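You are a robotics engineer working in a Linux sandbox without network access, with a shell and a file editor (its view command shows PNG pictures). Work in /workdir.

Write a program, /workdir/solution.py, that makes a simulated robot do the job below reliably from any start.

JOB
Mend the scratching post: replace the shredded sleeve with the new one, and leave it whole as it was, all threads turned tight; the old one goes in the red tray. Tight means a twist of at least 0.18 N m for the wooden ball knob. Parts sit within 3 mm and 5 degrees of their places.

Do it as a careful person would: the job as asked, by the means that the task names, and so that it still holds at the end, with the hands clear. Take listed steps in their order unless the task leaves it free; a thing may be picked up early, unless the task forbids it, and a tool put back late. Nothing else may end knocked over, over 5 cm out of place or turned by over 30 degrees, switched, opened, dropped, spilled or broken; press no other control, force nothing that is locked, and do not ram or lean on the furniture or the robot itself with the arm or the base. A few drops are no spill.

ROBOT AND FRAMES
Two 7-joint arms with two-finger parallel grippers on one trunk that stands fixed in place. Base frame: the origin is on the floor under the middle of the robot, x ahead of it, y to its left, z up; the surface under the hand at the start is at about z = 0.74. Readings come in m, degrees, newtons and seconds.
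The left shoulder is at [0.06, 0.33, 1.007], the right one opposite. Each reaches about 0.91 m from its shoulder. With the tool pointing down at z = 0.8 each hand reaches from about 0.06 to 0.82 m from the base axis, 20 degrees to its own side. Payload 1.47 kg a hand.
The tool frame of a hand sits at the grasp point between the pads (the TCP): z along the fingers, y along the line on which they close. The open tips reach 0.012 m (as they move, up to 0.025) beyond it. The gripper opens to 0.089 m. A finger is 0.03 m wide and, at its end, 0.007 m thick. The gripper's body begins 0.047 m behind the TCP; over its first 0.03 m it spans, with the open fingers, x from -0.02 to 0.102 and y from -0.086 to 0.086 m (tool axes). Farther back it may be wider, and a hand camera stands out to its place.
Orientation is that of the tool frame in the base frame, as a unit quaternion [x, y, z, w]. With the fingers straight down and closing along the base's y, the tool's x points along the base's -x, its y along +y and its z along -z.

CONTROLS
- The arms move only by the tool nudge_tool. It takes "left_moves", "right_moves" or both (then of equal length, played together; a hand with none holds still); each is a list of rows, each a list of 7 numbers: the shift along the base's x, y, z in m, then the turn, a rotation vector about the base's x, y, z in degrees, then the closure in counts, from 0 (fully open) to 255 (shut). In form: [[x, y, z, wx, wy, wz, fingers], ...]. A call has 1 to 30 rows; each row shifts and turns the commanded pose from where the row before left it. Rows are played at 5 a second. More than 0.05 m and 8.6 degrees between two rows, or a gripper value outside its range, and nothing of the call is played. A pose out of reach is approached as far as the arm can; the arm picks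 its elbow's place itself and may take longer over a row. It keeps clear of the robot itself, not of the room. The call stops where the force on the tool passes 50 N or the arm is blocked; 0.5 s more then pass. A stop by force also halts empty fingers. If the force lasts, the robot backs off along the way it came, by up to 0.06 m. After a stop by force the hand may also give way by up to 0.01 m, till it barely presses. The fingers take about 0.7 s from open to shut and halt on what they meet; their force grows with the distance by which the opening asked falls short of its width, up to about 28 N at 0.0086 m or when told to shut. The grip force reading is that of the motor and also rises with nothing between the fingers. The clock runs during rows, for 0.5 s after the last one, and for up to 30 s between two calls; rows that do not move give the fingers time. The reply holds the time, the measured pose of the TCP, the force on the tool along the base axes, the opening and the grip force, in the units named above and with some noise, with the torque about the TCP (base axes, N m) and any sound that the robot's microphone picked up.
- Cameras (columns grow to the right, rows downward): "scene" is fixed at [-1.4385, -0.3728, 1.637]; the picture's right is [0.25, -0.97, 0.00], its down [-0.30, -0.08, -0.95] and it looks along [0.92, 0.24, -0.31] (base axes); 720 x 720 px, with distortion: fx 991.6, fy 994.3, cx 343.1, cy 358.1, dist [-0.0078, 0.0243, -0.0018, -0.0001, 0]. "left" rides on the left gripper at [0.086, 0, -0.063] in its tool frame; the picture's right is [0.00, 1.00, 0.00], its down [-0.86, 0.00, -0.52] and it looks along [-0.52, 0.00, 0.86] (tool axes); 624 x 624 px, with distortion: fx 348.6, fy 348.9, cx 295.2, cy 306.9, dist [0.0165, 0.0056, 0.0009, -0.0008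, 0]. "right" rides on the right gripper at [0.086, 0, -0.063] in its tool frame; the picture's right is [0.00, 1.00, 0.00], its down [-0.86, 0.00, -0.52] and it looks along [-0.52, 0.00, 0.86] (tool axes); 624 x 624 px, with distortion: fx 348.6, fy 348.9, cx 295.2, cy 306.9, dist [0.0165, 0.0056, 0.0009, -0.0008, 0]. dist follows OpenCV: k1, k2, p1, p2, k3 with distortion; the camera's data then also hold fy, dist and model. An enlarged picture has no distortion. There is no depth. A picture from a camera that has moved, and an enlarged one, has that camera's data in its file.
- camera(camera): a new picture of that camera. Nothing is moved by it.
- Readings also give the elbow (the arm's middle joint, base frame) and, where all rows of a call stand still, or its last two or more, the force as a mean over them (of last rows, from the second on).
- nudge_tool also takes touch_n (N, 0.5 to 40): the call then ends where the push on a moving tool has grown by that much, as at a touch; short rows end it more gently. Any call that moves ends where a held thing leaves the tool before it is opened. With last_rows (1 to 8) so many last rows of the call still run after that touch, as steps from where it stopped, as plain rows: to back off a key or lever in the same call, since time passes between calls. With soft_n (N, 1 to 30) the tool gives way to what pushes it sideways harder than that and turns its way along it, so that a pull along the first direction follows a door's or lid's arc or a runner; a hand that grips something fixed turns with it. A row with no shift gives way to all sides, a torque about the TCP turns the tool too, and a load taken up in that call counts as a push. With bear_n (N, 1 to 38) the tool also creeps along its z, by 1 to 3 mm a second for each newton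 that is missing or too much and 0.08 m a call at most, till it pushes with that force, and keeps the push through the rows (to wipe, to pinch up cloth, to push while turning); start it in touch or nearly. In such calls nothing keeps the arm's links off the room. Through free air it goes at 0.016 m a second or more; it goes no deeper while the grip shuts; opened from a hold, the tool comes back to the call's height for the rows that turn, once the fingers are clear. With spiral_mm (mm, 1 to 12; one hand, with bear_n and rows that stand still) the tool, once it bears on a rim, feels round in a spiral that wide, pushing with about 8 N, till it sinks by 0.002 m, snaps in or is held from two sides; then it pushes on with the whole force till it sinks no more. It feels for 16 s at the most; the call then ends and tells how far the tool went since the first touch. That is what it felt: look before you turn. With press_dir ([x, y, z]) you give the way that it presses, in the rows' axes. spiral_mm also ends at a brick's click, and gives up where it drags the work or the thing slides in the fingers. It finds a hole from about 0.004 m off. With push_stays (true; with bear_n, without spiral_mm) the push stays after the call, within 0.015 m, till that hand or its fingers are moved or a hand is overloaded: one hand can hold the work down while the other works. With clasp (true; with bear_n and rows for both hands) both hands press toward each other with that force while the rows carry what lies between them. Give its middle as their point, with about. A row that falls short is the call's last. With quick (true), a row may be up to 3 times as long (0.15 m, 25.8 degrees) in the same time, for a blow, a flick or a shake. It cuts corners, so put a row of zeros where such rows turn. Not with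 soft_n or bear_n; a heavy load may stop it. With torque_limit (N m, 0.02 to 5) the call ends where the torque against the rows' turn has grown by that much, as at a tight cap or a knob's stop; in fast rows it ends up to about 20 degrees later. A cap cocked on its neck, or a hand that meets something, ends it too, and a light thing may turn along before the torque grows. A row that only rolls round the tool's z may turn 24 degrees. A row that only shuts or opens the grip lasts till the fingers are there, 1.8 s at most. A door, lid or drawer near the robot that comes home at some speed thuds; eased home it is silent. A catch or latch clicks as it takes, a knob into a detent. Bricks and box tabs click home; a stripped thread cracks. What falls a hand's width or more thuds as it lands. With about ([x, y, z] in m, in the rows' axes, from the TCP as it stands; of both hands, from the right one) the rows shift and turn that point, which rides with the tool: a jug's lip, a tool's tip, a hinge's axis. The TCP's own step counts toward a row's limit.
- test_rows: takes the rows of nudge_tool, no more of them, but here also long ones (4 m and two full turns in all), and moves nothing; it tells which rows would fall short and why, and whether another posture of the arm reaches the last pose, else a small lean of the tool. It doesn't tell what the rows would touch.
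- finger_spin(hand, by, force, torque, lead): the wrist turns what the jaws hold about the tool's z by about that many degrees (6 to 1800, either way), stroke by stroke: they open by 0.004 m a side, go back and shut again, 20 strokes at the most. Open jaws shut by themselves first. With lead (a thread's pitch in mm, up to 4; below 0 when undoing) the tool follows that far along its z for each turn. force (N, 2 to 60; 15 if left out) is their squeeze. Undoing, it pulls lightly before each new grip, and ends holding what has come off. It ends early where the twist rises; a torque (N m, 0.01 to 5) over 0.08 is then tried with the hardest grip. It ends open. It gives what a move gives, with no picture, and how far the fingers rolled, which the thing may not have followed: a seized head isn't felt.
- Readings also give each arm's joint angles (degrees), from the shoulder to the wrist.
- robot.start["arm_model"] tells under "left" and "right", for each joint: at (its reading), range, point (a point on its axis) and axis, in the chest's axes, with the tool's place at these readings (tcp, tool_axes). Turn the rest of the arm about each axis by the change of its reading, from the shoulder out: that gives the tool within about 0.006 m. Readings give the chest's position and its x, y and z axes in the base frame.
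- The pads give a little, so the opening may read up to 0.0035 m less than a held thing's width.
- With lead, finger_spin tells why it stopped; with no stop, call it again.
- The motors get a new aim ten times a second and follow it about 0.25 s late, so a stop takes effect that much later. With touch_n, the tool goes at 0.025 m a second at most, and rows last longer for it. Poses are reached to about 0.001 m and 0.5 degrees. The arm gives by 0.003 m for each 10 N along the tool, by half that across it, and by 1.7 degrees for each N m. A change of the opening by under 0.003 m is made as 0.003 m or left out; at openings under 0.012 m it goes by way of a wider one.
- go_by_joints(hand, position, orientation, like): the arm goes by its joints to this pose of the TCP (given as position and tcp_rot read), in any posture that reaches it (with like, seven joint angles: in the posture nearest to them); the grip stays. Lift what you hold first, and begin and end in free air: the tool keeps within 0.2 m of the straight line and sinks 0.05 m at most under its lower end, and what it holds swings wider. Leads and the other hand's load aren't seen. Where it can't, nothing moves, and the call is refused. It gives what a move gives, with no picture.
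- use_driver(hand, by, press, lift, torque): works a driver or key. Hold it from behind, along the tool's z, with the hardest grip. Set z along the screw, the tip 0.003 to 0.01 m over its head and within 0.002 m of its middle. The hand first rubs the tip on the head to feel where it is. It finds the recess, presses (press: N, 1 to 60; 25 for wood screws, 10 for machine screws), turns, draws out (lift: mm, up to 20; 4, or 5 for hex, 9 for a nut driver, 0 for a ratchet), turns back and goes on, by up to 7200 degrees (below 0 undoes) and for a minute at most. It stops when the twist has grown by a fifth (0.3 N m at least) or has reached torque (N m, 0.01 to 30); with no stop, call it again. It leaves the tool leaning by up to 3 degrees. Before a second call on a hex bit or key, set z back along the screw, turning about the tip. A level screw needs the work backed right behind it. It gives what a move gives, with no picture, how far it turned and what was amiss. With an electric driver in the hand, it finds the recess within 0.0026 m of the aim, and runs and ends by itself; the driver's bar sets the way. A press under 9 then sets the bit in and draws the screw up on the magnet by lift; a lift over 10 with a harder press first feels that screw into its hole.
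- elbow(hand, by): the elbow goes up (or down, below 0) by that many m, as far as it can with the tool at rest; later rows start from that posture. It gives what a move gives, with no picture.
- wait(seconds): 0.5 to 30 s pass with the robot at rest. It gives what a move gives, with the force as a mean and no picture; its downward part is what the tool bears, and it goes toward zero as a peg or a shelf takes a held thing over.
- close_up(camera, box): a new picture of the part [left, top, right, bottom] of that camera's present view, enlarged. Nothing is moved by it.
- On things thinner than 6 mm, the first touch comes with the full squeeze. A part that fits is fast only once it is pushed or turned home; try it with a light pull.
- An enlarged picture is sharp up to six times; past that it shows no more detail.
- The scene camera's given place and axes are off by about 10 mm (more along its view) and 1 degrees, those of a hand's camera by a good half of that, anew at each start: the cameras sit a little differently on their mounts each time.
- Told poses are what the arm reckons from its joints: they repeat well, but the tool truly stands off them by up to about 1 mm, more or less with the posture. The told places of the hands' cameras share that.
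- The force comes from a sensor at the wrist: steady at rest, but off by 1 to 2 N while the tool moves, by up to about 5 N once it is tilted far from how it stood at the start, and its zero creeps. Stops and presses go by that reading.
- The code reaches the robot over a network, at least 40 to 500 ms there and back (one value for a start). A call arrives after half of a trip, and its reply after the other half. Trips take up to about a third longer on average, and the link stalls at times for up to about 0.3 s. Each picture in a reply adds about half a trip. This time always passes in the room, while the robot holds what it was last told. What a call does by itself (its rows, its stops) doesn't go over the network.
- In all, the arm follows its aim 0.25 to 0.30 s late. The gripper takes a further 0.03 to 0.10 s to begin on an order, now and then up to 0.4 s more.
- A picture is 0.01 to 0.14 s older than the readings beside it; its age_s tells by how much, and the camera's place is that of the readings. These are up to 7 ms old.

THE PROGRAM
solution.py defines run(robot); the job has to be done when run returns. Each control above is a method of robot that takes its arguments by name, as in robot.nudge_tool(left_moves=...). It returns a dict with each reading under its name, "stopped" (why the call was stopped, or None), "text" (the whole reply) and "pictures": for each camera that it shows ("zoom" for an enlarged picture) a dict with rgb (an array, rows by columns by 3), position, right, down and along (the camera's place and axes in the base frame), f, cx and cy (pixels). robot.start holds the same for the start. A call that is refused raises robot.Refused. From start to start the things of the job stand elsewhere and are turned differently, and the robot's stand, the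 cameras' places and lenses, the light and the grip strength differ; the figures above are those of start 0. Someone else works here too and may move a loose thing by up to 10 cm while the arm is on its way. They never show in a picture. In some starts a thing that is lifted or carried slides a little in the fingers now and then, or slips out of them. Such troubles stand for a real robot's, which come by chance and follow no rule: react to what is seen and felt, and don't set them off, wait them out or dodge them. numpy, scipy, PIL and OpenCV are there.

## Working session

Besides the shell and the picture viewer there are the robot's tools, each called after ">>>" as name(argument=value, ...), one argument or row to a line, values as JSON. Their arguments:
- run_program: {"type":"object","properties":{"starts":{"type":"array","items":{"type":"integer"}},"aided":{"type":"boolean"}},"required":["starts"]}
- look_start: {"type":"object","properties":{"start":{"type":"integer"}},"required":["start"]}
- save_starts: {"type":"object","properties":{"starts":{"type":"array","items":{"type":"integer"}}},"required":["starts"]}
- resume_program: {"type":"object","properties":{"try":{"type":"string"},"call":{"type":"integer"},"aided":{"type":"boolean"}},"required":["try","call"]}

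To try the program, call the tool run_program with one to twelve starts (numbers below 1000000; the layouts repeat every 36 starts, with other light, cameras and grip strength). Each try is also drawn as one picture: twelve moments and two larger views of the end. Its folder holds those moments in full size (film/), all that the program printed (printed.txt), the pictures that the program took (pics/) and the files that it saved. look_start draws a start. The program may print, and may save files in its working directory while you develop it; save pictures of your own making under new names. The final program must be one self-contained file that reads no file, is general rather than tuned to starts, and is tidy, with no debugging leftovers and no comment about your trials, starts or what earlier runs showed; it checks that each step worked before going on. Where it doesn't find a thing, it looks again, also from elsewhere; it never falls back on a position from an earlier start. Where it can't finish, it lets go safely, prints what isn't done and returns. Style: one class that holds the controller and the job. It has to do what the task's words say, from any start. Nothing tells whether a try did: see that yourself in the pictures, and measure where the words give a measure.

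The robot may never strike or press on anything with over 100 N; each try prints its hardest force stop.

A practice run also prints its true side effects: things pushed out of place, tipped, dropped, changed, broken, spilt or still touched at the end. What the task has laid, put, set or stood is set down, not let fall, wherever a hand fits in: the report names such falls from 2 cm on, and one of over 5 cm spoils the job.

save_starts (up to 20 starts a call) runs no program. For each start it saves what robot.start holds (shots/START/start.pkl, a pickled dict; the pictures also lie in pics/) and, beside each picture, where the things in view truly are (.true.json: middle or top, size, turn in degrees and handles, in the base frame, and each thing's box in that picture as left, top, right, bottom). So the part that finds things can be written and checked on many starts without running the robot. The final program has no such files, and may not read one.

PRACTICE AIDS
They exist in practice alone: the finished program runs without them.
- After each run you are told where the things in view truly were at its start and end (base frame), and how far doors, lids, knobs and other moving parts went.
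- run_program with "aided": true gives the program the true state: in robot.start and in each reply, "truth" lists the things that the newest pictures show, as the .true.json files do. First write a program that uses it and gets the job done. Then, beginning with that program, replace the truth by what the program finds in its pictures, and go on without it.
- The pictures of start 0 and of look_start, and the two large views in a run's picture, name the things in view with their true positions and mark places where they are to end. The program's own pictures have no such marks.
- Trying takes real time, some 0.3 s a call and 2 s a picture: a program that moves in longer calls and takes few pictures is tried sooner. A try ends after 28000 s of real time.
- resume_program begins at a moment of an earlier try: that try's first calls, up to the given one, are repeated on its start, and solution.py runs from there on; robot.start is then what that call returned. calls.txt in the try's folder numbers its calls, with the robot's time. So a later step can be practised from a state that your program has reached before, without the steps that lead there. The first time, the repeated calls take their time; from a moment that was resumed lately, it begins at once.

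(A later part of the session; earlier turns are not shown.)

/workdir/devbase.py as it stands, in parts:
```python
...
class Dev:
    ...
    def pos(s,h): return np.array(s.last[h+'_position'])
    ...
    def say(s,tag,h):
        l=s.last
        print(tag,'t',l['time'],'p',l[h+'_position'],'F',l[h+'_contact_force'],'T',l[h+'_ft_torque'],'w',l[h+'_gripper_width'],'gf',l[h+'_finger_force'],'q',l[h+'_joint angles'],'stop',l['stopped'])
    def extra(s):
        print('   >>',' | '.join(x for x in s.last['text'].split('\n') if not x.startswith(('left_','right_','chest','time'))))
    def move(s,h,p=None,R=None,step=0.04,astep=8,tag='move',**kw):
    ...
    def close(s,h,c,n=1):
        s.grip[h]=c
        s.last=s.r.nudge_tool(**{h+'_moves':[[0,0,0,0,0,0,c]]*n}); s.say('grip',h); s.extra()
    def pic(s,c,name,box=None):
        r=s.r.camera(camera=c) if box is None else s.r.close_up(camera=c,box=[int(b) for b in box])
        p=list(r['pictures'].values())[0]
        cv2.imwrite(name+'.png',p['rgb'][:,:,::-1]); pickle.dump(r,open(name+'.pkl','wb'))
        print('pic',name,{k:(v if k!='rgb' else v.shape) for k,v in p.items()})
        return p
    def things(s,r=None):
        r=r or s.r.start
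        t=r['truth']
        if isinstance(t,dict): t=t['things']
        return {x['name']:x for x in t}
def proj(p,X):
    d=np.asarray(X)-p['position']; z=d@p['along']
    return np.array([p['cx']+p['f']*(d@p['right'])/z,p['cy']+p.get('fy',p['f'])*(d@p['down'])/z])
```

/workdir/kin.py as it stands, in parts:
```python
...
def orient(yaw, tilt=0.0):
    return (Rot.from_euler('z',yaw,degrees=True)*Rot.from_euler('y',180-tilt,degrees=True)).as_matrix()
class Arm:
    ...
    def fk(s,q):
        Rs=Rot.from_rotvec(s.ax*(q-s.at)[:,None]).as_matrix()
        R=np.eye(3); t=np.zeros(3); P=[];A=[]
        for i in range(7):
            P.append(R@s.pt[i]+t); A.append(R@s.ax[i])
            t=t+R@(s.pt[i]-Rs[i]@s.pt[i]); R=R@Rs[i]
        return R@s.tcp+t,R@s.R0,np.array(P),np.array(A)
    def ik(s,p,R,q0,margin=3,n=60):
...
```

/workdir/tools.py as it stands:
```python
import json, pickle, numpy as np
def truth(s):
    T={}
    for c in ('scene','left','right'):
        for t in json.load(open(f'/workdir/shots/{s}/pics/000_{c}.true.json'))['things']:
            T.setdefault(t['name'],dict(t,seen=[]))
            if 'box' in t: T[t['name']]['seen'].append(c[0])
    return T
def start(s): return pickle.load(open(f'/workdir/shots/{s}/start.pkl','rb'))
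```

View /workdir/v/a.png

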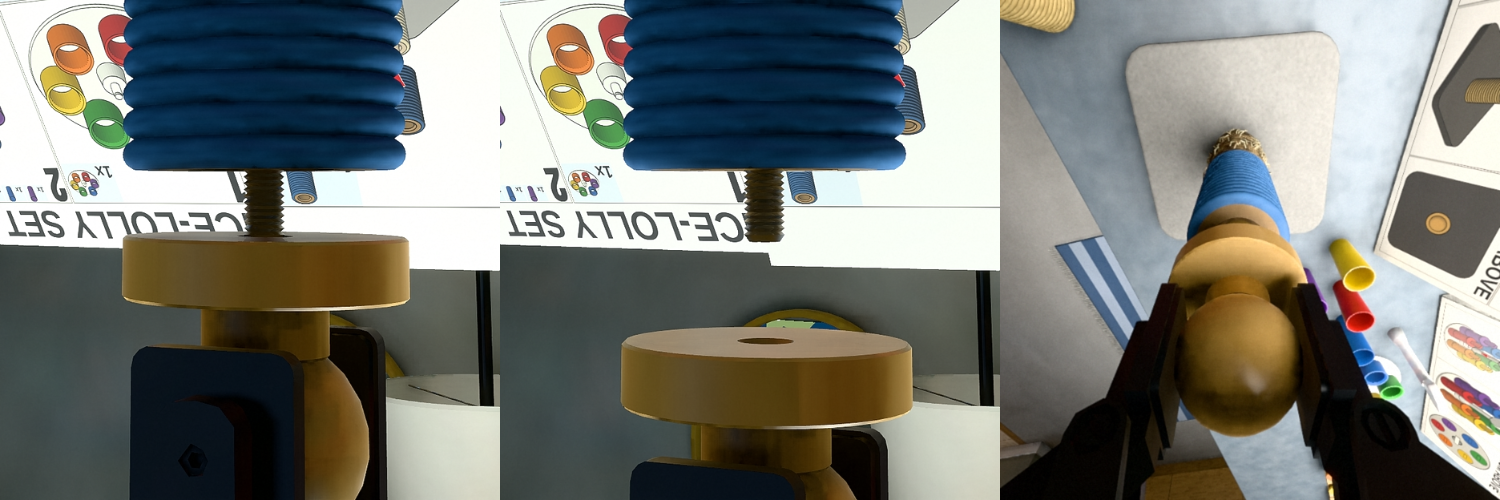

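```bash
cd /workdir; cat > t1.py <<'E'
from kin import *
np.set_printoptions(precision=1,suppress=True,linewidth=150)
S=start(0)
def track(A,q,p,R,n=20):
    p0,R0,_,_=A.fk(q); w=Rot.from_matrix(R@R0.T).as_rotvec()
    for t in np.linspace(0,1,n+1)[1:]:
        q,ok=A.ik(p0+t*(p-p0),Rot.from_rotvec(w*t).as_matrix()@R0,q,margin=0)
    return q,ok
A=Arm(S,'left'); q=A.at
for p,R,ref in [([0.45,0.2,1.12],orient(90,0),[46.5,-13.6,-23.9,104.8,-5.6,87.5,-66.4]),([0.45,0.2,1.12],orient(160,0),[37.4,-12.9,-16.4,104.7,-3.5,87.6,1.3]),([0.573,0.133,1.08],orient(160,0),[38.7,15.6,-21.8,79.6,5.9,85.8,-3.1])]:
    q2,ok=track(A,q,np.array(p),R); print(np.degrees(q2),ok,ref); q=np.radians(ref)
A=Arm(S,'right'); q=A.at
for p,R,ref in [([0.4,-0.2,1.12],orient(0,0),[30.4,-21.4,-7.3,112.9,-2.6,88.4,-156.4]),([0.473,-0.027,1.0],orient(55,50),[98.9,-28.9,-71.7,145.6,-41.8,0.6,-175.0])]:
    q2,ok=track(A,q,np.array(p),R); print(np.degrees(q2),ok,ref); q=np.radians(ref)
print()
for name,p in [('post0 low',[0.573,0.133,0.844]),('post0 hi',[0.573,0.133,1.08]),('post31 low',[0.664,-0.06,0.844]),('post31 hi',[0.664,-0.06,1.08]),('new28',[0.315,-0.218,0.82]),('new0',[0.402,-0.024,0.82]),('tray12',[0.307,0.294,0.825]),('tray16',[0.286,0.018,0.825])]:
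    p=np.array(p); rad=np.degrees(np.arctan2(p[1]+0.33,p[0]-0.06)); print(name,round(rad))
    for off in (-90,-60,-40,-20,20,40,60,90,120):
        q0=np.radians([rad,10,0,100,0,80,(-180-off) if off<0 else 180-off])
        p0,R0,_,_=A.fk(q0)
        q,ok=track(A,q0,p,orient(rad+off,48))
        print('   ',off,ok,np.degrees(q),np.array2string(A.fk(q)[2][3],precision=2),np.array2string(A.fk(q)[2][4],precision=2))
E
python3 t1.py
```

```text
[ 48.4 -13.7 -25.5 104.7  -5.9  87.8 -66.2] True [46.5, -13.6, -23.9, 104.8, -5.6, 87.5, -66.4]
[ 39.1 -12.9 -17.7 104.7  -3.9  87.6   2. ] True [37.4, -12.9, -16.4, 104.7, -3.5, 87.6, 1.3]
[ 35.6  15.4 -17.9  79.7   4.7  85.5  -2. ] True [38.7, 15.6, -21.8, 79.6, 5.9, 85.8, -3.1]
[  30.5  -21.4   -7.4  112.8   -2.7   88.4 -156.4] True [30.4, -21.4, -7.3, 112.9, -2.6, 88.4, -156.4]
[  99.5  -29.   -72.2  145.5  -41.7    0.4 -175. ] True [98.9, -28.9, -71.7, 145.6, -41.8, 0.6, -175.0]

post0 low 42
    -90 True [ 60.5  68.9 -10.7  40.  -36.4  85.8 -69.1] [ 0.21 -0.08  1.06] [0.41 0.21 1.03]
    -60 True [ 63.1  44.6 -13.9  85.4 -52.1  47.3 -72.1] [ 0.18 -0.12  1.18] [0.39 0.12 1.03]
    -40 True [ 65.4  39.1 -22.4  98.  -62.6  23.5 -76.1] [ 0.17 -0.14  1.2 ] [0.4  0.05 1.02]
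    -20 True [ 77.   44.3 -44.6 106.2 -48.   -8.5 -98. ] [ 0.15 -0.11  1.19] [ 0.42 -0.01  1.  ]
    20 True [  7.1  44.3  44.6 106.2  48.   -8.5  97.9] [ 0.28 -0.26  1.19] [0.42 0.   1.  ]
    40 True [18.8 39.1 22.4 98.  62.6 23.5 76.1] [ 0.26 -0.24  1.2 ] [ 0.48 -0.03  1.02]
    60 True [21.1 44.6 13.9 85.3 52.1 47.3 72.1] [ 0.28 -0.23  1.18] [ 0.54 -0.05  1.03]
    90 True [23.6 69.  10.7 39.9 36.4 85.9 69. ] [ 0.32 -0.2   1.06] [ 0.63 -0.04  1.03]
    120 False [ 18.4  74.6  38.   35.   -0.1 102.8  60.2] [ 0.33 -0.21  1.05] [ 0.63 -0.02  1.03]
post0 hi 42
    -90 False [ 69.9  62.8 -56.9  27.6   1.5 100.  -95.7] [ 0.2  -0.09  1.12] [0.38 0.19 1.23]
    -60 True [ 58.7  30.8  -5.4  70.5 -46.3  68.7 -94. ] [ 0.17 -0.17  1.23] [0.37 0.12 1.24]
    -40 True [  54.3   19.8   -5.1   88.8  -47.1   46.  -106. ] [ 0.15 -0.21  1.27] [0.38 0.05 1.23]
    -20 True [  49.4   14.5   -5.9   99.5  -37.3   25.  -129.5] [ 0.14 -0.24  1.28] [ 0.4  -0.    1.21]
    20 True [ 34.7  14.5   5.9  99.5  37.3  25.1 129.4] [ 0.16 -0.25  1.28] [ 0.42 -0.03  1.21]
    40 True [ 29.8  19.8   5.1  88.8  47.1  46.  105.9] [ 0.19 -0.25  1.27] [ 0.47 -0.05  1.23]
    60 True [25.5 30.9  5.4 70.5 46.2 68.7 94. ] [ 0.23 -0.24  1.23] [ 0.54 -0.07  1.24]
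    90 False [ 14.3  62.8  56.6  27.6  -1.3 100.   95.6] [ 0.31 -0.22  1.12] [ 0.61 -0.07  1.23]
    120 False [ 13.5  60.7  52.8  37.1  -1.5 114.2  78.4] [ 0.31 -0.23  1.12] [ 0.6  -0.04  1.2 ]
post31 low 24
    -90 True [ 43.9  57.5  -9.3  59.9 -39.1  79.8 -63. ] [ 0.26 -0.15  1.12] [0.54 0.06 1.03]
    -60 True [ 45.4  39.3 -12.9  93.6 -56.2  46.5 -67.7] [ 0.23 -0.18  1.2 ] [ 0.49 -0.02  1.03]
    -40 True [ 47.3  34.1 -21.  104.6 -70.   24.2 -69.7] [ 0.21 -0.19  1.22] [ 0.48 -0.08  1.03]
    -20 True [ 67.2  45.4 -55.2 110.3 -61.1 -13.7 -81.8] [ 0.19 -0.13  1.19] [ 0.49 -0.15  1.02]
    20 True [-19.   45.4  55.2 110.3  61.1 -13.7  81.7] [ 0.29 -0.36  1.19] [ 0.49 -0.13  1.02]
    40 True [  0.9  34.1  21.  104.6  70.   24.2  69.7] [ 0.26 -0.31  1.22] [ 0.53 -0.18  1.03]
    60 True [ 2.8 39.3 12.9 93.6 56.1 46.5 67.7] [ 0.28 -0.31  1.2 ] [ 0.58 -0.22  1.03]
    90 True [ 4.3 57.6  9.3 59.8 39.1 79.8 63. ] [ 0.33 -0.3   1.12] [ 0.67 -0.23  1.03]
    120 False [ -1.3  73.3  39.2  38.    0.  102.2  59.6] [ 0.35 -0.3   1.05] [ 0.69 -0.22  1.03]
post31 hi 24
    -90 False [ 56.3  59.6 -57.1  34.2  -1.1  98.3 -94.6] [ 0.25 -0.13  1.13] [0.51 0.07 1.24]
    -60 True [ 40.2  24.   -3.5  80.3 -48.6  67.6 -90.8] [ 0.19 -0.22  1.25] [ 0.47 -0.01  1.24]
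    -40 True [  35.1   14.    -3.1   96.4  -49.7   45.5 -103.2] [ 0.16 -0.26  1.28] [ 0.46 -0.08  1.23]
    -20 True [  29.7    9.    -4.   106.4  -40.7   24.2 -126.5] [ 0.15 -0.28  1.29] [ 0.46 -0.14  1.21]
    20 True [ 18.4   9.    4.  106.4  40.7  24.3 126.4] [ 0.15 -0.3   1.29] [ 0.47 -0.16  1.21]
    40 True [ 13.   14.    3.1  96.4  49.7  45.5 103.2] [ 0.18 -0.3   1.28] [ 0.51 -0.2   1.23]
    60 True [ 8.  24.   3.5 80.2 48.6 67.7 90.7] [ 0.22 -0.3   1.25] [ 0.57 -0.24  1.24]
    90 False [-8.2 59.5 56.9 34.4  1.3 98.2 94.5] [ 0.33 -0.32  1.13] [ 0.66 -0.26  1.24]
    120 False [ -7.1  59.   53.9  40.3  -0.5 113.4  77.5] [ 0.33 -0.32  1.13] [ 0.66 -0.23  1.21]
new28 24
    -90 True [ 37.   -0.5  16.2 152.3 -45.3  65.3 -27.1] [ 0.09 -0.29  1.3 ] [ 0.23 -0.11  1.04]
    -60 True [ 24.9 -17.3  30.1 169.  -61.8  46.1 -37.6] [ 0.01 -0.32  1.3 ] [ 0.17 -0.17  1.03]
    -40 True [  0.2 -40.   49.9 180.2 -69.3  13.9 -48.8] [-0.1  -0.29  1.25] [ 0.16 -0.23  1.02]
    -20 False [ -44.3 -116.    88.3  181.   -59.1  -81.8  -43.3] [-0.09 -0.11  0.88] [ 0.18 -0.27  1.03]
    20 False [  91.5 -116.   -88.3  181.    59.2  -81.7   43.1] [ 0.12 -0.59  0.88] [ 0.18 -0.28  1.03]
    40 True [ 47.  -39.9 -49.8 180.2  69.3  14.   48.8] [-0.02 -0.48  1.25] [ 0.2  -0.33  1.02]
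    60 True [ 22.5 -17.2 -30.  168.9  61.7  46.2  37.6] [ 0.03 -0.37  1.3 ] [ 0.25 -0.36  1.03]
    90 True [ 10.4  -0.5 -16.2 152.2  45.2  65.3  27. ] [ 0.11 -0.34  1.3 ] [ 0.34 -0.36  1.04]
    120 True [  9.8   9.9  -8.1 138.   29.3  75.9  18.8] [ 0.16 -0.32  1.29] [ 0.41 -0.32  1.04]
new0 42
    -90 True [ 60.9  23.8   0.2 118.8 -49.5  67.6 -38.4] [ 0.14 -0.18  1.25] [0.27 0.05 1.03]
    -60 True [ 55.9  12.5   2.4 136.6 -75.4  48.8 -41.6] [ 0.12 -0.23  1.28] [ 0.25 -0.03  1.03]
    -40 True [ 47.4   7.2   4.4 144.  -99.8  35.7 -39.9] [ 0.12 -0.26  1.29] [ 0.26 -0.08  1.03]
    -20 True [  36.2    5.3    7.9  145.2 -133.    23.4  -29.8] [ 0.12 -0.28  1.29] [ 0.29 -0.11  1.03]
    20 True [ 47.4   5.3  -7.9 145.2 133.   23.4  29.8] [ 0.12 -0.28  1.29] [ 0.3  -0.13  1.03]
    40 True [ 36.2   7.2  -4.4 144.   99.7  35.7  39.9] [ 0.13 -0.28  1.29] [ 0.33 -0.16  1.03]
    60 True [ 27.7  12.5  -2.4 136.6  75.4  48.8  41.6] [ 0.16 -0.28  1.28] [ 0.38 -0.18  1.03]
    90 True [ 22.8  23.8  -0.2 118.8  49.4  67.6  38.4] [ 0.21 -0.27  1.25] [ 0.46 -0.16  1.03]
    120 True [25.1 35.7  1.1 98.  30.8 85.3 30.7] [ 0.25 -0.24  1.21] [ 0.52 -0.1   1.03]
tray12 68
    -90 True [ 88.   62.1 -10.   54.9 -38.1  79.8 -63.6] [ 0.08 -0.05  1.1 ] [0.13 0.29 1.02]
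    -60 True [ 90.3  43.1 -14.3  90.9 -55.   45.2 -67.6] [ 0.07 -0.09  1.19] [0.16 0.2  1.01]
    -40 True [ 93.4  38.5 -23.9 102.  -68.4  21.9 -69.1] [ 0.07 -0.11  1.21] [0.2  0.15 1.01]
    -20 True [110.1  48.9 -53.  109.9 -49.6 -14.7 -91.1] [ 0.02 -0.09  1.18] [0.24 0.11 0.99]
    20 True [ 26.7  48.9  52.9 109.9  49.6 -14.7  91. ] [ 0.26 -0.18  1.18] [0.23 0.11 0.99]
    40 True [ 43.4  38.5  23.9 102.   68.3  21.9  69.1] [ 0.21 -0.16  1.21] [0.29 0.11 1.01]
    60 True [46.5 43.1 14.3 90.9 55.  45.2 67.5] [ 0.21 -0.15  1.19] [0.35 0.12 1.01]
    90 True [48.9 62.1 10.  54.9 38.  79.9 63.6] [ 0.24 -0.11  1.1 ] [0.43 0.17 1.02]
    120 False [ 49.9  83.3  37.5  18.3  -0.5 109.6  58.8] [ 0.23 -0.08  1.  ] [0.44 0.2  1.01]
tray16 57
    -90 True [ 74.5  17.2   3.7 127.7 -49.9  67.5 -35.2] [ 0.09 -0.2   1.27] [0.14 0.06 1.04]
    -60 True [ 67.3   5.7   8.3 144.8 -75.1  49.8 -39.5] [ 0.08 -0.25  1.29] [ 0.14 -0.02  1.03]
    -40 True [ 56.   -0.3  12.6 152.3 -99.2  36.  -38.6] [ 0.08 -0.28  1.3 ] [ 0.16 -0.07  1.03]
    -20 True [  39.6   -2.7   20.4  153.5 -134.1   22.8  -27. ] [ 0.08 -0.29  1.3 ] [ 0.2  -0.09  1.04]
    20 True [ 74.3  -2.7 -20.3 153.5 134.1  22.9  27. ] [ 0.09 -0.3   1.3 ] [ 0.22 -0.11  1.04]
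    40 True [ 58.   -0.3 -12.6 152.3  99.1  36.1  38.6] [ 0.1  -0.29  1.3 ] [ 0.26 -0.13  1.03]
    60 True [ 46.7   5.7  -8.3 144.8  75.1  49.8  39.5] [ 0.12 -0.28  1.29] [ 0.31 -0.13  1.03]
    90 True [ 39.5  17.2  -3.7 127.7  49.8  67.5  35.2] [ 0.17 -0.25  1.27] [ 0.38 -0.1   1.04]
    120 True [ 40.9  28.3  -0.9 109.1  31.1  82.9  27.5] [ 0.2  -0.21  1.24] [ 0.42 -0.02  1.04]
```

```bash
cd /workdir; cat devbase.py > solution.py; cat >> solution.py <<'E'
def run(robot):
    d=Dev(robot); d.grip['left']=255
    k=np.array([0.573,0.133])
    d.move('left',[0.5,0.25,1.1]); d.move('left',[0.35,0.35,1.15])
    R=orient(90,48)
    d.move('right',[0.45,-0.05,1.12])
    d.last=robot.go_by_joints(hand='right',position=[k[0],k[1]-0.06,1.06],orientation=[float(x) for x in R.as_quat()],like=[28,22,5,85,47,55,100]); d.say('joints','right'); d.extra()
    d.pic('right','a0')
    d.move('right',[k[0],k[1]-0.06,0.946],R)
    d.pic('right','a1')
    d.move('right',[k[0],k[1],0.946],R,step=0.02)
    d.pic('right','a2')
    d.close('right',255)
    d.pic('right','a3')
    for z in (0.966,1.0,1.04,1.09):
        d.move('right',[k[0],k[1],z],R,step=0.01)
    d.pic('right','a4')
    d.move('right',[k[0],k[1],1.12],R,step=0.01)
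    p=d.pic('right','a5')
    u=proj(p,[k[0],k[1],0.97]); d.pic('right','a5z',[u[0]-70,max(0,u[1]-70),u[0]+70,u[1]+70])
    d.move('right',[0.56,-0.04,1.1],R)
    d.move('right',[0.56,-0.04,0.84],R)
    d.move('right',[0.56,-0.04,0.80],R,step=0.004,touch_n=3)
    d.pic('right','a6')
    d.close('right',0)
    d.move('right',[0.56,-0.04,0.95],R)
    d.move('right',[k[0],k[1]-0.08,0.95],R)
    p=d.pic('right','a7')
    u=proj(p,[k[0],k[1],0.97]); d.pic('right','a7z',[u[0]-52,u[1]-52,u[0]+52,u[1]+52])
    d.move('right',[k[0],k[1],0.92],R)
    d.move('right',[k[0],k[1],0.844],R,step=0.01,touch_n=5)
    d.pic('right','a8')
    print(d.things(d.last))
E
```

```text
(no output)
```

>>> resume_program(
  try="005_start0",
  call=30,
  aided=true,
)

```text
start 0: the program ran to its end; ended at 304 s after 31 calls; force stops 0; side effects: post knob is still touched; picture: runs/006_start0/film.png
truly, at the start (base frame, m): scratching post base middle [0.573, 0.133, 0.861], turned -6.0 degrees; new sleeve middle [0.402, -0.024, 0.791], turned -179.0 degrees; blue sleeve middle [0.573, 0.133, 0.917], turned -6.0 degrees; wooden ball knob middle [0.573, 0.133, 0.997], turned -6.0 degrees; shredded sleeve middle [0.573, 0.133, 0.815], turned -6.0 degrees; post scrap top [0.349, 0.131, 0.744], turned 4.0 degrees; red tray middle [0.349, 0.131, 0.752], turned 4.0 degrees
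truly, at the end (base frame, m): scratching post base middle [0.573, 0.133, 0.861], turned -6.0 degrees; new sleeve middle [0.402, -0.024, 0.791], turned -179.0 degrees; blue sleeve middle [0.56, -0.04, 0.791], turned -6.0 degrees; wooden ball knob middle [0.35, 0.35, 1.135], turned -157.0 degrees; shredded sleeve middle [0.573, 0.133, 0.815], turned -6.0 degrees; yellow lolly mould middle [0.735, 0.26, 0.779], turned 4.0 degrees; purple lolly mould middle [0.777, 0.202, 0.779], turned 4.0 degrees; red tray middle [0.349, 0.131, 0.752], turned 4.0 degrees; red lolly mould middle [0.811, 0.265, 0.779], turned 4.0 degrees; green lolly mould middle [0.853, 0.207, 0.779], turned 4.0 degrees; leaflet middle [0.561, 0.44, 0.873], turned -10.0 degrees; blue lolly mould middle [0.886, 0.27, 0.779], turned 4.0 degrees; orange lolly mould middle [0.928, 0.212, 0.779], turned 4.0 degrees; white carrying handle middle [0.933, 0.36, 0.807], turned 19.0 degrees
.0]
pic a8 {'position': array([0.5741, 0.0288, 0.823 ]), 'right': array([-1.    , -0.0013, -0.0036]), 'down': array([-0.0038,  0.1869,  0.9824]), 'along': array([-6.000e-04,  9.824e-01, -1.869e-01]), 'f': 348.6, 'cx': 295.2, 'cy': 306.9, 'fy': 348.9, 'dist': array([ 0.0165,  0.0056,  0.0009, -0.0008,  0.    ]), 'model': 'radial', 'age_s': 0.029, 'rgb': (624, 624, 3)}
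{'scratching post base': {'name': 'scratching post base', 'centre': [0.573, 0.133, 0.861], 'size': [0.22, 0.22, 0.242], 'yaw': -6.0, 'tilt': 0, 'foot_top_z': [0.74, 0.982]}, 'new sleeve': {'name': 'new sleeve', 'centre': [0.402, -0.024, 0.791], 'size': [0.056, 0.056, 0.102], 'yaw': -179.0, 'tilt': 0, 'foot_top_z': [0.74, 0.842]}, 'blue sleeve': {'name': 'blue sleeve', 'centre': [0.56, -0.04, 0.791], 'size': [0.056, 0.056, 0.102], 'yaw': -6.0, 'tilt': 0, 'foot_top_z': [0.74, 0.842]}, 'wooden ball knob': {'name': 'wooden ball knob', 'centre': [0.35, 0.35, 1.135], 'size': [0.056, 0.056, 0.059], 'yaw': -157.0, 'tilt': 1, 'foot_top_z': [1.105, 1.165]}, 'shredded sleeve': {'name': 'shredded sleeve', 'centre': [0.573, 0.133, 0.815], 'size': [0.056, 0.056, 0.102], 'yaw': -6.0, 'tilt': 0, 'foot_top_z': [0.764, 0.866]}, 'yellow lolly mould': {'name': 'yellow lolly mould', 'centre': [0.735, 0.26, 0.779], 'size': [0.039, 0.039, 0.078], 'yaw': 4.0, 'tilt': 0, 'foot_top_z': [0.74, 0.818]}, 'purple lolly mould': {'name': 'purple lolly mould', 'centre': [0.777, 0.202, 0.779], 'size': [0.039, 0.039, 0.078], 'yaw': 4.0, 'tilt': 0, 'foot_top_z': [0.74, 0.818]}, 'red tray': {'name': 'red tray', 'centre': [0.349, 0.131, 0.752], 'size': [0.12, 0.16, 0.025], 'yaw': 4.0, 'tilt': 0, 'foot_top_z': [0.74, 0.765]}, 'red lolly mould': {'name': 'red lolly mould', 'centre': [0.811, 0.265, 0.779], 'size': [0.039, 0.039, 0.078], 'yaw': 4.0, 'tilt': 0, 'foot_top_z': [0.74, 0.818]}, 'green lolly mould': {'name': 'green lolly mould', 'centre': [0.853, 0.207, 0.779], 'size': [0.039, 0.039, 0.078], 'yaw': 4.0, 'tilt': 0, 'foot_top_z': [0.74, 0.818]}, 'leaflet': {'name': 'leaflet', 'centre': [0.561, 0.44, 0.873], 'size': [0.42, 0.193, 0.265], 'yaw': -10.0, 'tilt': 0, 'foot_top_z': [0.74, 1.005]}, 'blue lolly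 mould': {'name': 'blue lolly mould', 'centre': [0.886, 0.27, 0.779], 'size': [0.039, 0.039, 0.078], 'yaw': 4.0, 'tilt': 0, 'foot_top_z': [0.74, 0.818]}, 'white carrying handle': {'name': 'white carrying handle', 'centre': [0.933, 0.36, 0.807], 'size': [0.047, 0.027, 0.134], 'yaw': 19.0, 'tilt': 0, 'foot_top_z': [0.74, 0.874]}}
```

```bash
cd /workdir; cat > mont.py <<'E'
import cv2,numpy as np,sys,glob,os
def mont(files,out='/workdir/v/a.png',n=4,size=450,flip=False,label=True):
    ims=[]
    for f in files:
        im=cv2.imread(f) if isinstance(f,str) else f
        im=cv2.resize(im,(size,size),interpolation=cv2.INTER_AREA)
        if flip: im=im[::-1,::-1].copy()
        if label and isinstance(f,str): cv2.putText(im,os.path.basename(f)[:-4],(4,18),0,0.6,(0,255,255),2)
        ims.append(im)
    while len(ims)%n: ims.append(np.zeros_like(ims[0]))
    cv2.imwrite(out,np.vstack([np.hstack(ims[i:i+n]) for i in range(0,len(ims),n)]))
if __name__=='__main__':
    a=sys.argv[1:]; flip='-f' in a; a=[x for x in a if x!='-f']
    mont(a,flip=flip,n=min(4,len(a)))
E
cd runs/$(ls runs | tail -1); grep -v '^pic' printed.txt | grep -v 'allow a turn.*\]$' | cut -c1-300; grep '>>' printed.txt | grep -v '>> [a-z]* joints allow'; python3 ../../mont.py -f a?.png a?z.png
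```

```text
move t 255.2 p [0.5004, 0.2493, 1.1004] F [-0.1, -0.1, -0.8] T [0.03, 0.0, -0.01] w 0.0392 gf 27.6 q [111.4, 17.1, -112.5, 100.0, 16.1, 87.5, 166.8] stop None
move t 257.9 p [0.3505, 0.3511, 1.1496] F [-0.1, -0.2, -0.4] T [0.05, 0.01, 0.0] w 0.0392 gf 27.9 q [124.7, 40.8, -150.7, 115.0, 19.1, 102.2, 141.4] stop None
move t 259.6 p [0.4497, -0.0501, 1.12] F [-0.7, -0.1, -1.4] T [0.14, -0.17, -0.05] w 0.0888 gf 0.0 q [95.2, -52.1, -53.6, 137.8, -50.5, 32.6, -166.5] stop None
joints t 265.7 p [0.5734, 0.0728, 1.0593] F [-0.9, -0.1, -1.1] T [0.14, -0.09, -0.08] w 0.0888 gf 0.0 q [22.7, 18.0, 4.6, 92.5, 50.9, 56.0, 92.3] stop None
   >> 
move t 267.8 p [0.5729, 0.0736, 0.9464] F [-0.8, 0.1, -0.9] T [0.08, -0.08, -0.08] w 0.0888 gf 0.1 q [21.9, 24.5, 7.1, 100.1, 58.6, 46.5, 78.7] stop None
move t 269.9 p [0.5731, 0.1325, 0.9467] F [-0.6, -0.2, -1.1] T [0.14, -0.08, -0.07] w 0.0888 gf 0.0 q [26.8, 29.9, 8.1, 92.7, 56.2, 43.0, 84.9] stop None
grip t 272.6 p [0.5727, 0.133, 0.9468] F [-0.4, -0.3, -1.2] T [0.18, -0.04, -0.04] w 0.0552 gf 27.7 q [26.8, 29.9, 8.2, 92.8, 56.3, 43.1, 84.9] stop None
move t 274.5 p [0.5731, 0.1332, 0.9656] F [-0.7, -0.2, -2.0] T [0.14, -0.07, -0.07] w 0.0552 gf 27.9 q [27.0, 28.7, 7.7, 91.8, 54.8, 44.5, 87.2] stop None
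move t 276.2 p [0.5727, 0.1324, 1.0001] F [-0.3, -0.1, -2.1] T [0.15, -0.02, -0.02] w 0.0552 gf 28.0 q [27.2, 26.4, 6.9, 90.1, 52.4, 47.4, 91.1] stop None
move t 277.9 p [0.5737, 0.1327, 1.0395] F [-1.0, 0.1, -2.0] T [0.1, -0.11, -0.1] w 0.0552 gf 27.5 q [27.2, 24.7, 6.3, 86.9, 50.3, 50.9, 95.4] stop None
move t 280.0 p [0.5732, 0.1329, 1.0903] F [-0.7, 0.1, -1.9] T [0.09, -0.07, -0.07] w 0.0552 gf 27.6 q [27.6, 23.2, 5.4, 81.5, 46.5, 55.7, 101.6] stop None
move t 282.1 p [0.5724, 0.133, 1.12] F [-1.0, 0.1, -1.9] T [0.09, -0.1, -0.1] w 0.0552 gf 27.8 q [27.7, 23.0, 5.1, 77.6, 44.8, 58.8, 105.0] stop None
move t 285.2 p [0.5596, -0.0398, 1.1005] F [-1.1, 0.0, -1.7] T [0.09, -0.09, -0.11] w 0.0552 gf 27.5 q [14.6, 6.8, -0.1, 99.7, 50.8, 68.3, 86.8] stop None
move t 287.5 p [0.5611, -0.0397, 0.8402] F [-1.1, -0.1, -1.4] T [0.09, -0.13, -0.13] w 0.0552 gf 28.0 q [13.8, 26.3, 3.9, 113.2, 68.0, 48.0, 55.5] stop None
move t 289.8 p [0.5604, -0.0396, 0.8206] F [-0.9, -0.1, -0.5] T [0.07, -0.01, -0.05] w 0.0555 gf 27.7 q [13.6, 28.7, 4.3, 112.8, 69.3, 47.0, 53.3] stop stopped in row 7 (right hand): the force on the tool changed by as much as was asked; the commanded pose now lies on the row's line, as far along as
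   >> right joints allow a turn about the tool's z of: [120.0, -310.0] | stopped in row 7 (right hand): the force on the tool changed by as much as was asked; the commanded pose now lies on the row's line, as far along as the tool got
grip t 291.9 p [0.5604, -0.0396, 0.8206] F [-0.8, 0.3, -0.8] T [0.07, -0.08, -0.07] w 0.0884 gf 0.0 q [13.6, 28.7, 4.3, 112.8, 69.3, 47.0, 53.3] stop None
move t 293.6 p [0.5595, -0.0412, 0.949] F [-0.8, -0.5, -1.1] T [0.17, -0.08, -0.09] w 0.0884 gf 0.1 q [14.0, 14.6, 2.5, 112.1, 59.3, 55.0, 69.5] stop None
move t 295.1 p [0.5739, 0.0542, 0.9502] F [-0.8, -0.4, -0.6] T [0.1, -0.08, -0.08] w 0.0884 gf 0.1 q [20.5, 22.9, 6.2, 101.5, 58.4, 48.6, 77.6] stop None
move t 298.6 p [0.5723, 0.1322, 0.9207] F [-0.9, -0.3, -0.7] T [0.1, -0.09, -0.09] w 0.0884 gf 0.1 q [26.5, 31.9, 8.7, 93.8, 58.6, 41.1, 81.1] stop None
move t 303.4 p [0.573, 0.1338, 0.8435] F [-1.0, -0.2, -0.8] T [0.11, -0.1, -0.1] w 0.0884 gf 0.0 q [25.4, 39.8, 11.3, 93.5, 63.7, 36.0, 72.2] stop None
{'scratching post base': {'name': 'scratching post base', 'centre': [0.573, 0.133, 0.861], 'size': [0.22, 0.22, 0.242], 'yaw': -6.0, 'tilt': 0, 'foot_top_z': [0.74, 0.982]}, 'new sleeve': {'name': 'new sleeve', 'centre': [0.402, -0.024, 0.791], 'size': [0.056, 0.056, 0.102], 'yaw': -179.0, 'tilt': 0
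   >> 
```

View /workdir/v/a.png

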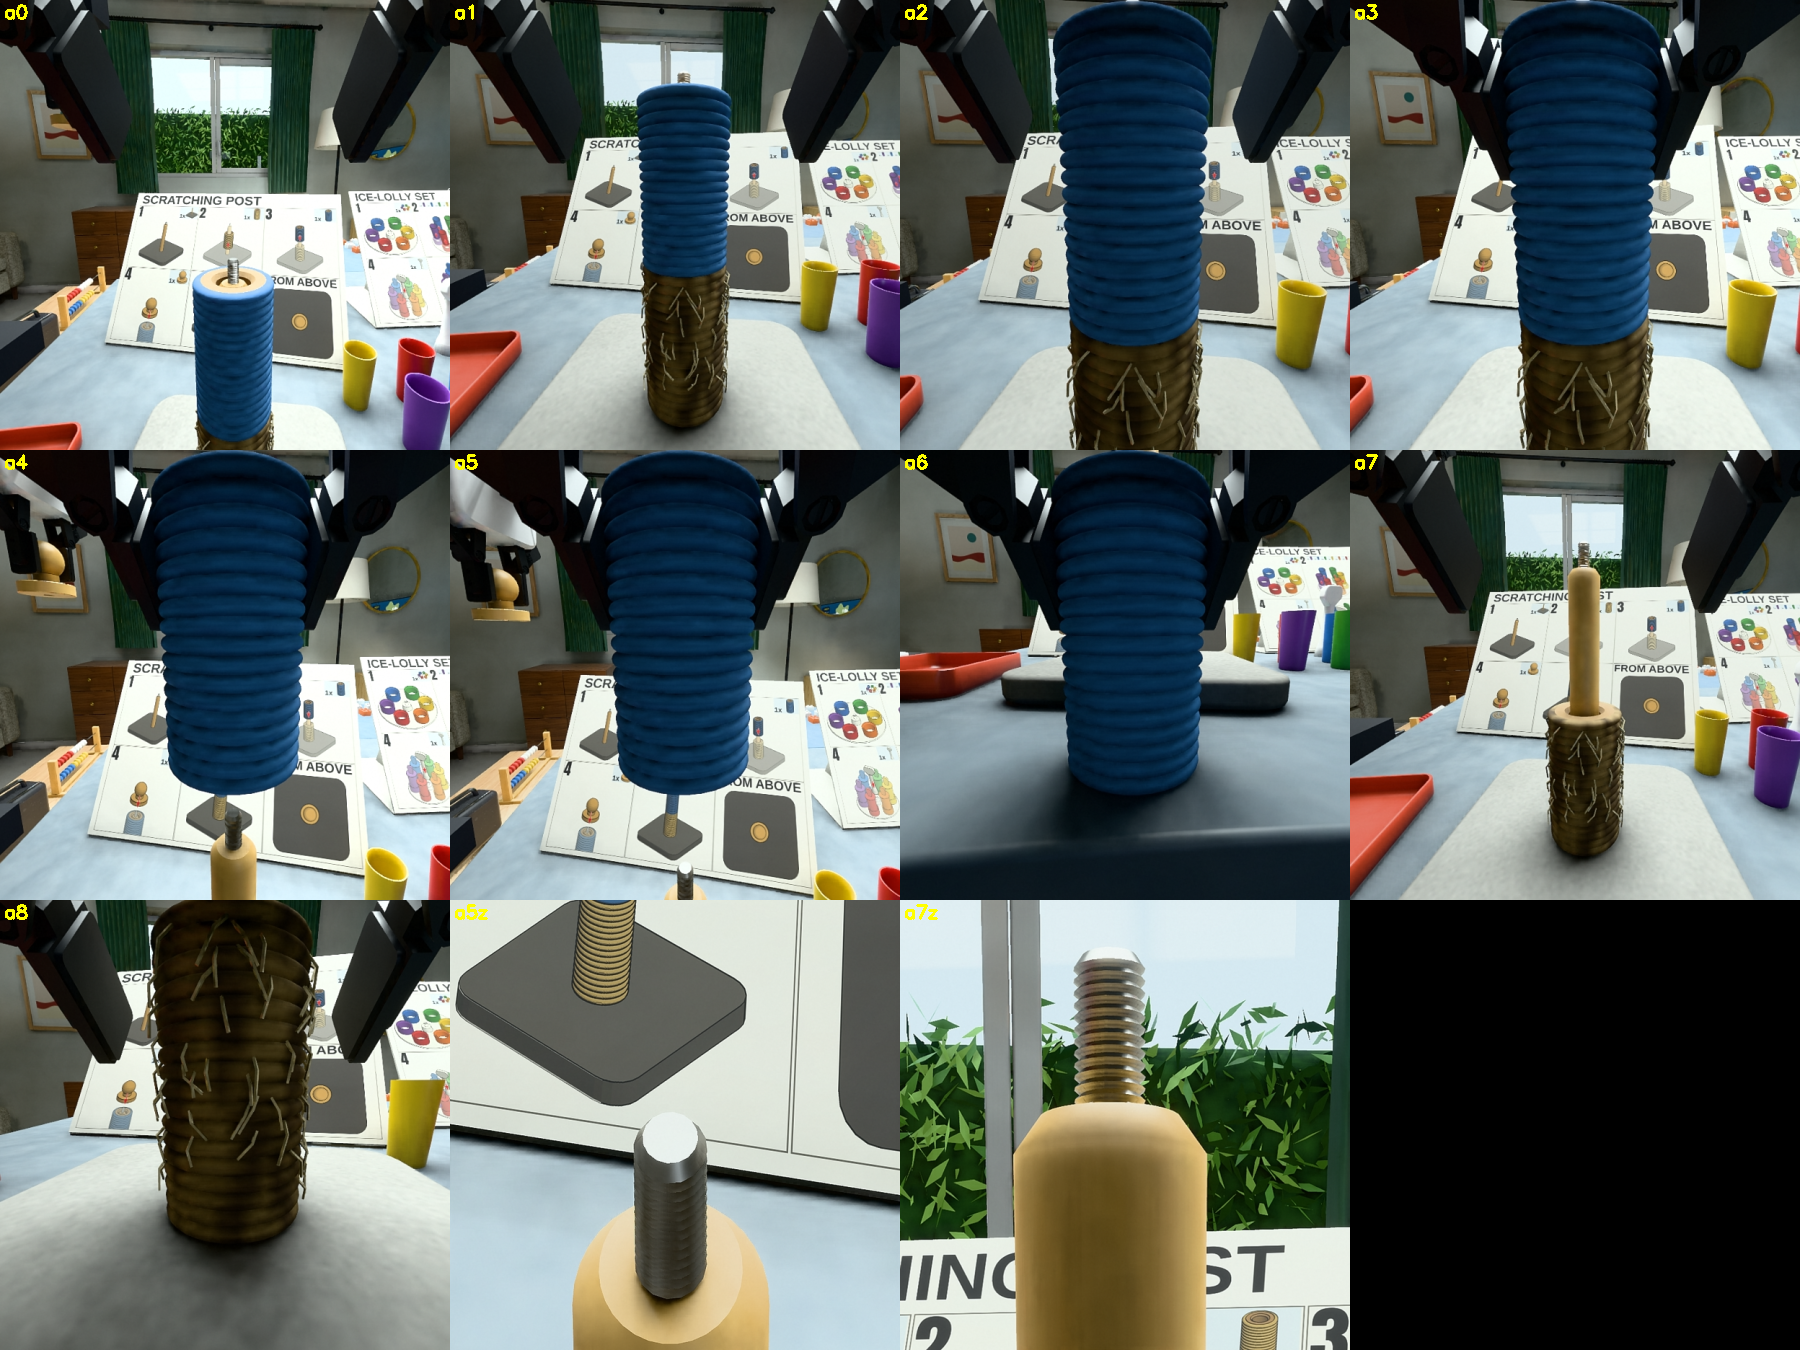

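```bash
cd /workdir; cat devbase.py > solution.py; cat >> solution.py <<'E'
def run(robot):
    d=Dev(robot)
    prev={}
    def log(tag):
        T=d.things(d.last)
        out=[]
        for n,t in T.items():
            c=(t.get('centre',t.get('top')),t.get('tilt'))
            if n in prev and prev[n]!=c: out.append((n,c))
            prev[n]=c
        l=d.last
        print('##',tag,l['time'],l['right_position'],l['right_gripper_width'],l['right_finger_force'],l['right_contact_force'][2],l['stopped'],out, [x for x in l['text'].split('\n') if 'ound' in x])
        return T
    d.say=lambda *a:None; d.extra=lambda:None
    T=log('start')
    n=np.array(T['new sleeve']['centre'])
    rad=np.degrees(np.arctan2(n[1]+0.33,n[0]-0.06)); yaw=rad+70
    R=orient(yaw,48); u=np.array([np.cos(np.radians(yaw)),np.sin(np.radians(yaw)),0])
    d.move('left',[0.30,0.36,1.2]); log('left')
    d.move('right',d.pos('right'),orient(-100,0),astep=8); log('roll')
    d.move('right',[0.42,-0.2,1.12],orient(180,0)); log('roll')
    d.move('right',[n[0]-0.05*u[0],n[1]-0.05*u[1],1.05],R); T=log('over')
    for z in (0.95,0.9):
        n=np.array(T['new sleeve']['centre'])
        d.move('right',[n[0]-0.05*u[0],n[1]-0.05*u[1],z],R); T=log('down')
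    n=np.array(T['new sleeve']['centre'])
    d.move('right',[n[0],n[1],0.88],R); T=log('down')
    n=np.array(T['new sleeve']['centre'])
    d.move('right',[n[0],n[1],0.82],R,step=0.02); T=log('at')
    d.close('right',255); log('grip')
    for z in (0.84,0.9,1.0,1.08):
        d.move('right',[n[0],n[1],z],R,step=0.02); log('up')
    d.move('right',[n[0]+0.1,n[1]-0.1,1.08],R,step=0.02); log('carry')
    d.move('right',[n[0],n[1],1.08],R,step=0.02); log('carry')
    d.move('right',[n[0],n[1],0.84],R,step=0.03); log('lower')
    d.move('right',[n[0],n[1],0.81],R,step=0.004,touch_n=3); log('touch')
    d.close('right',0); log('open')
E
```

```text
(no output)
```

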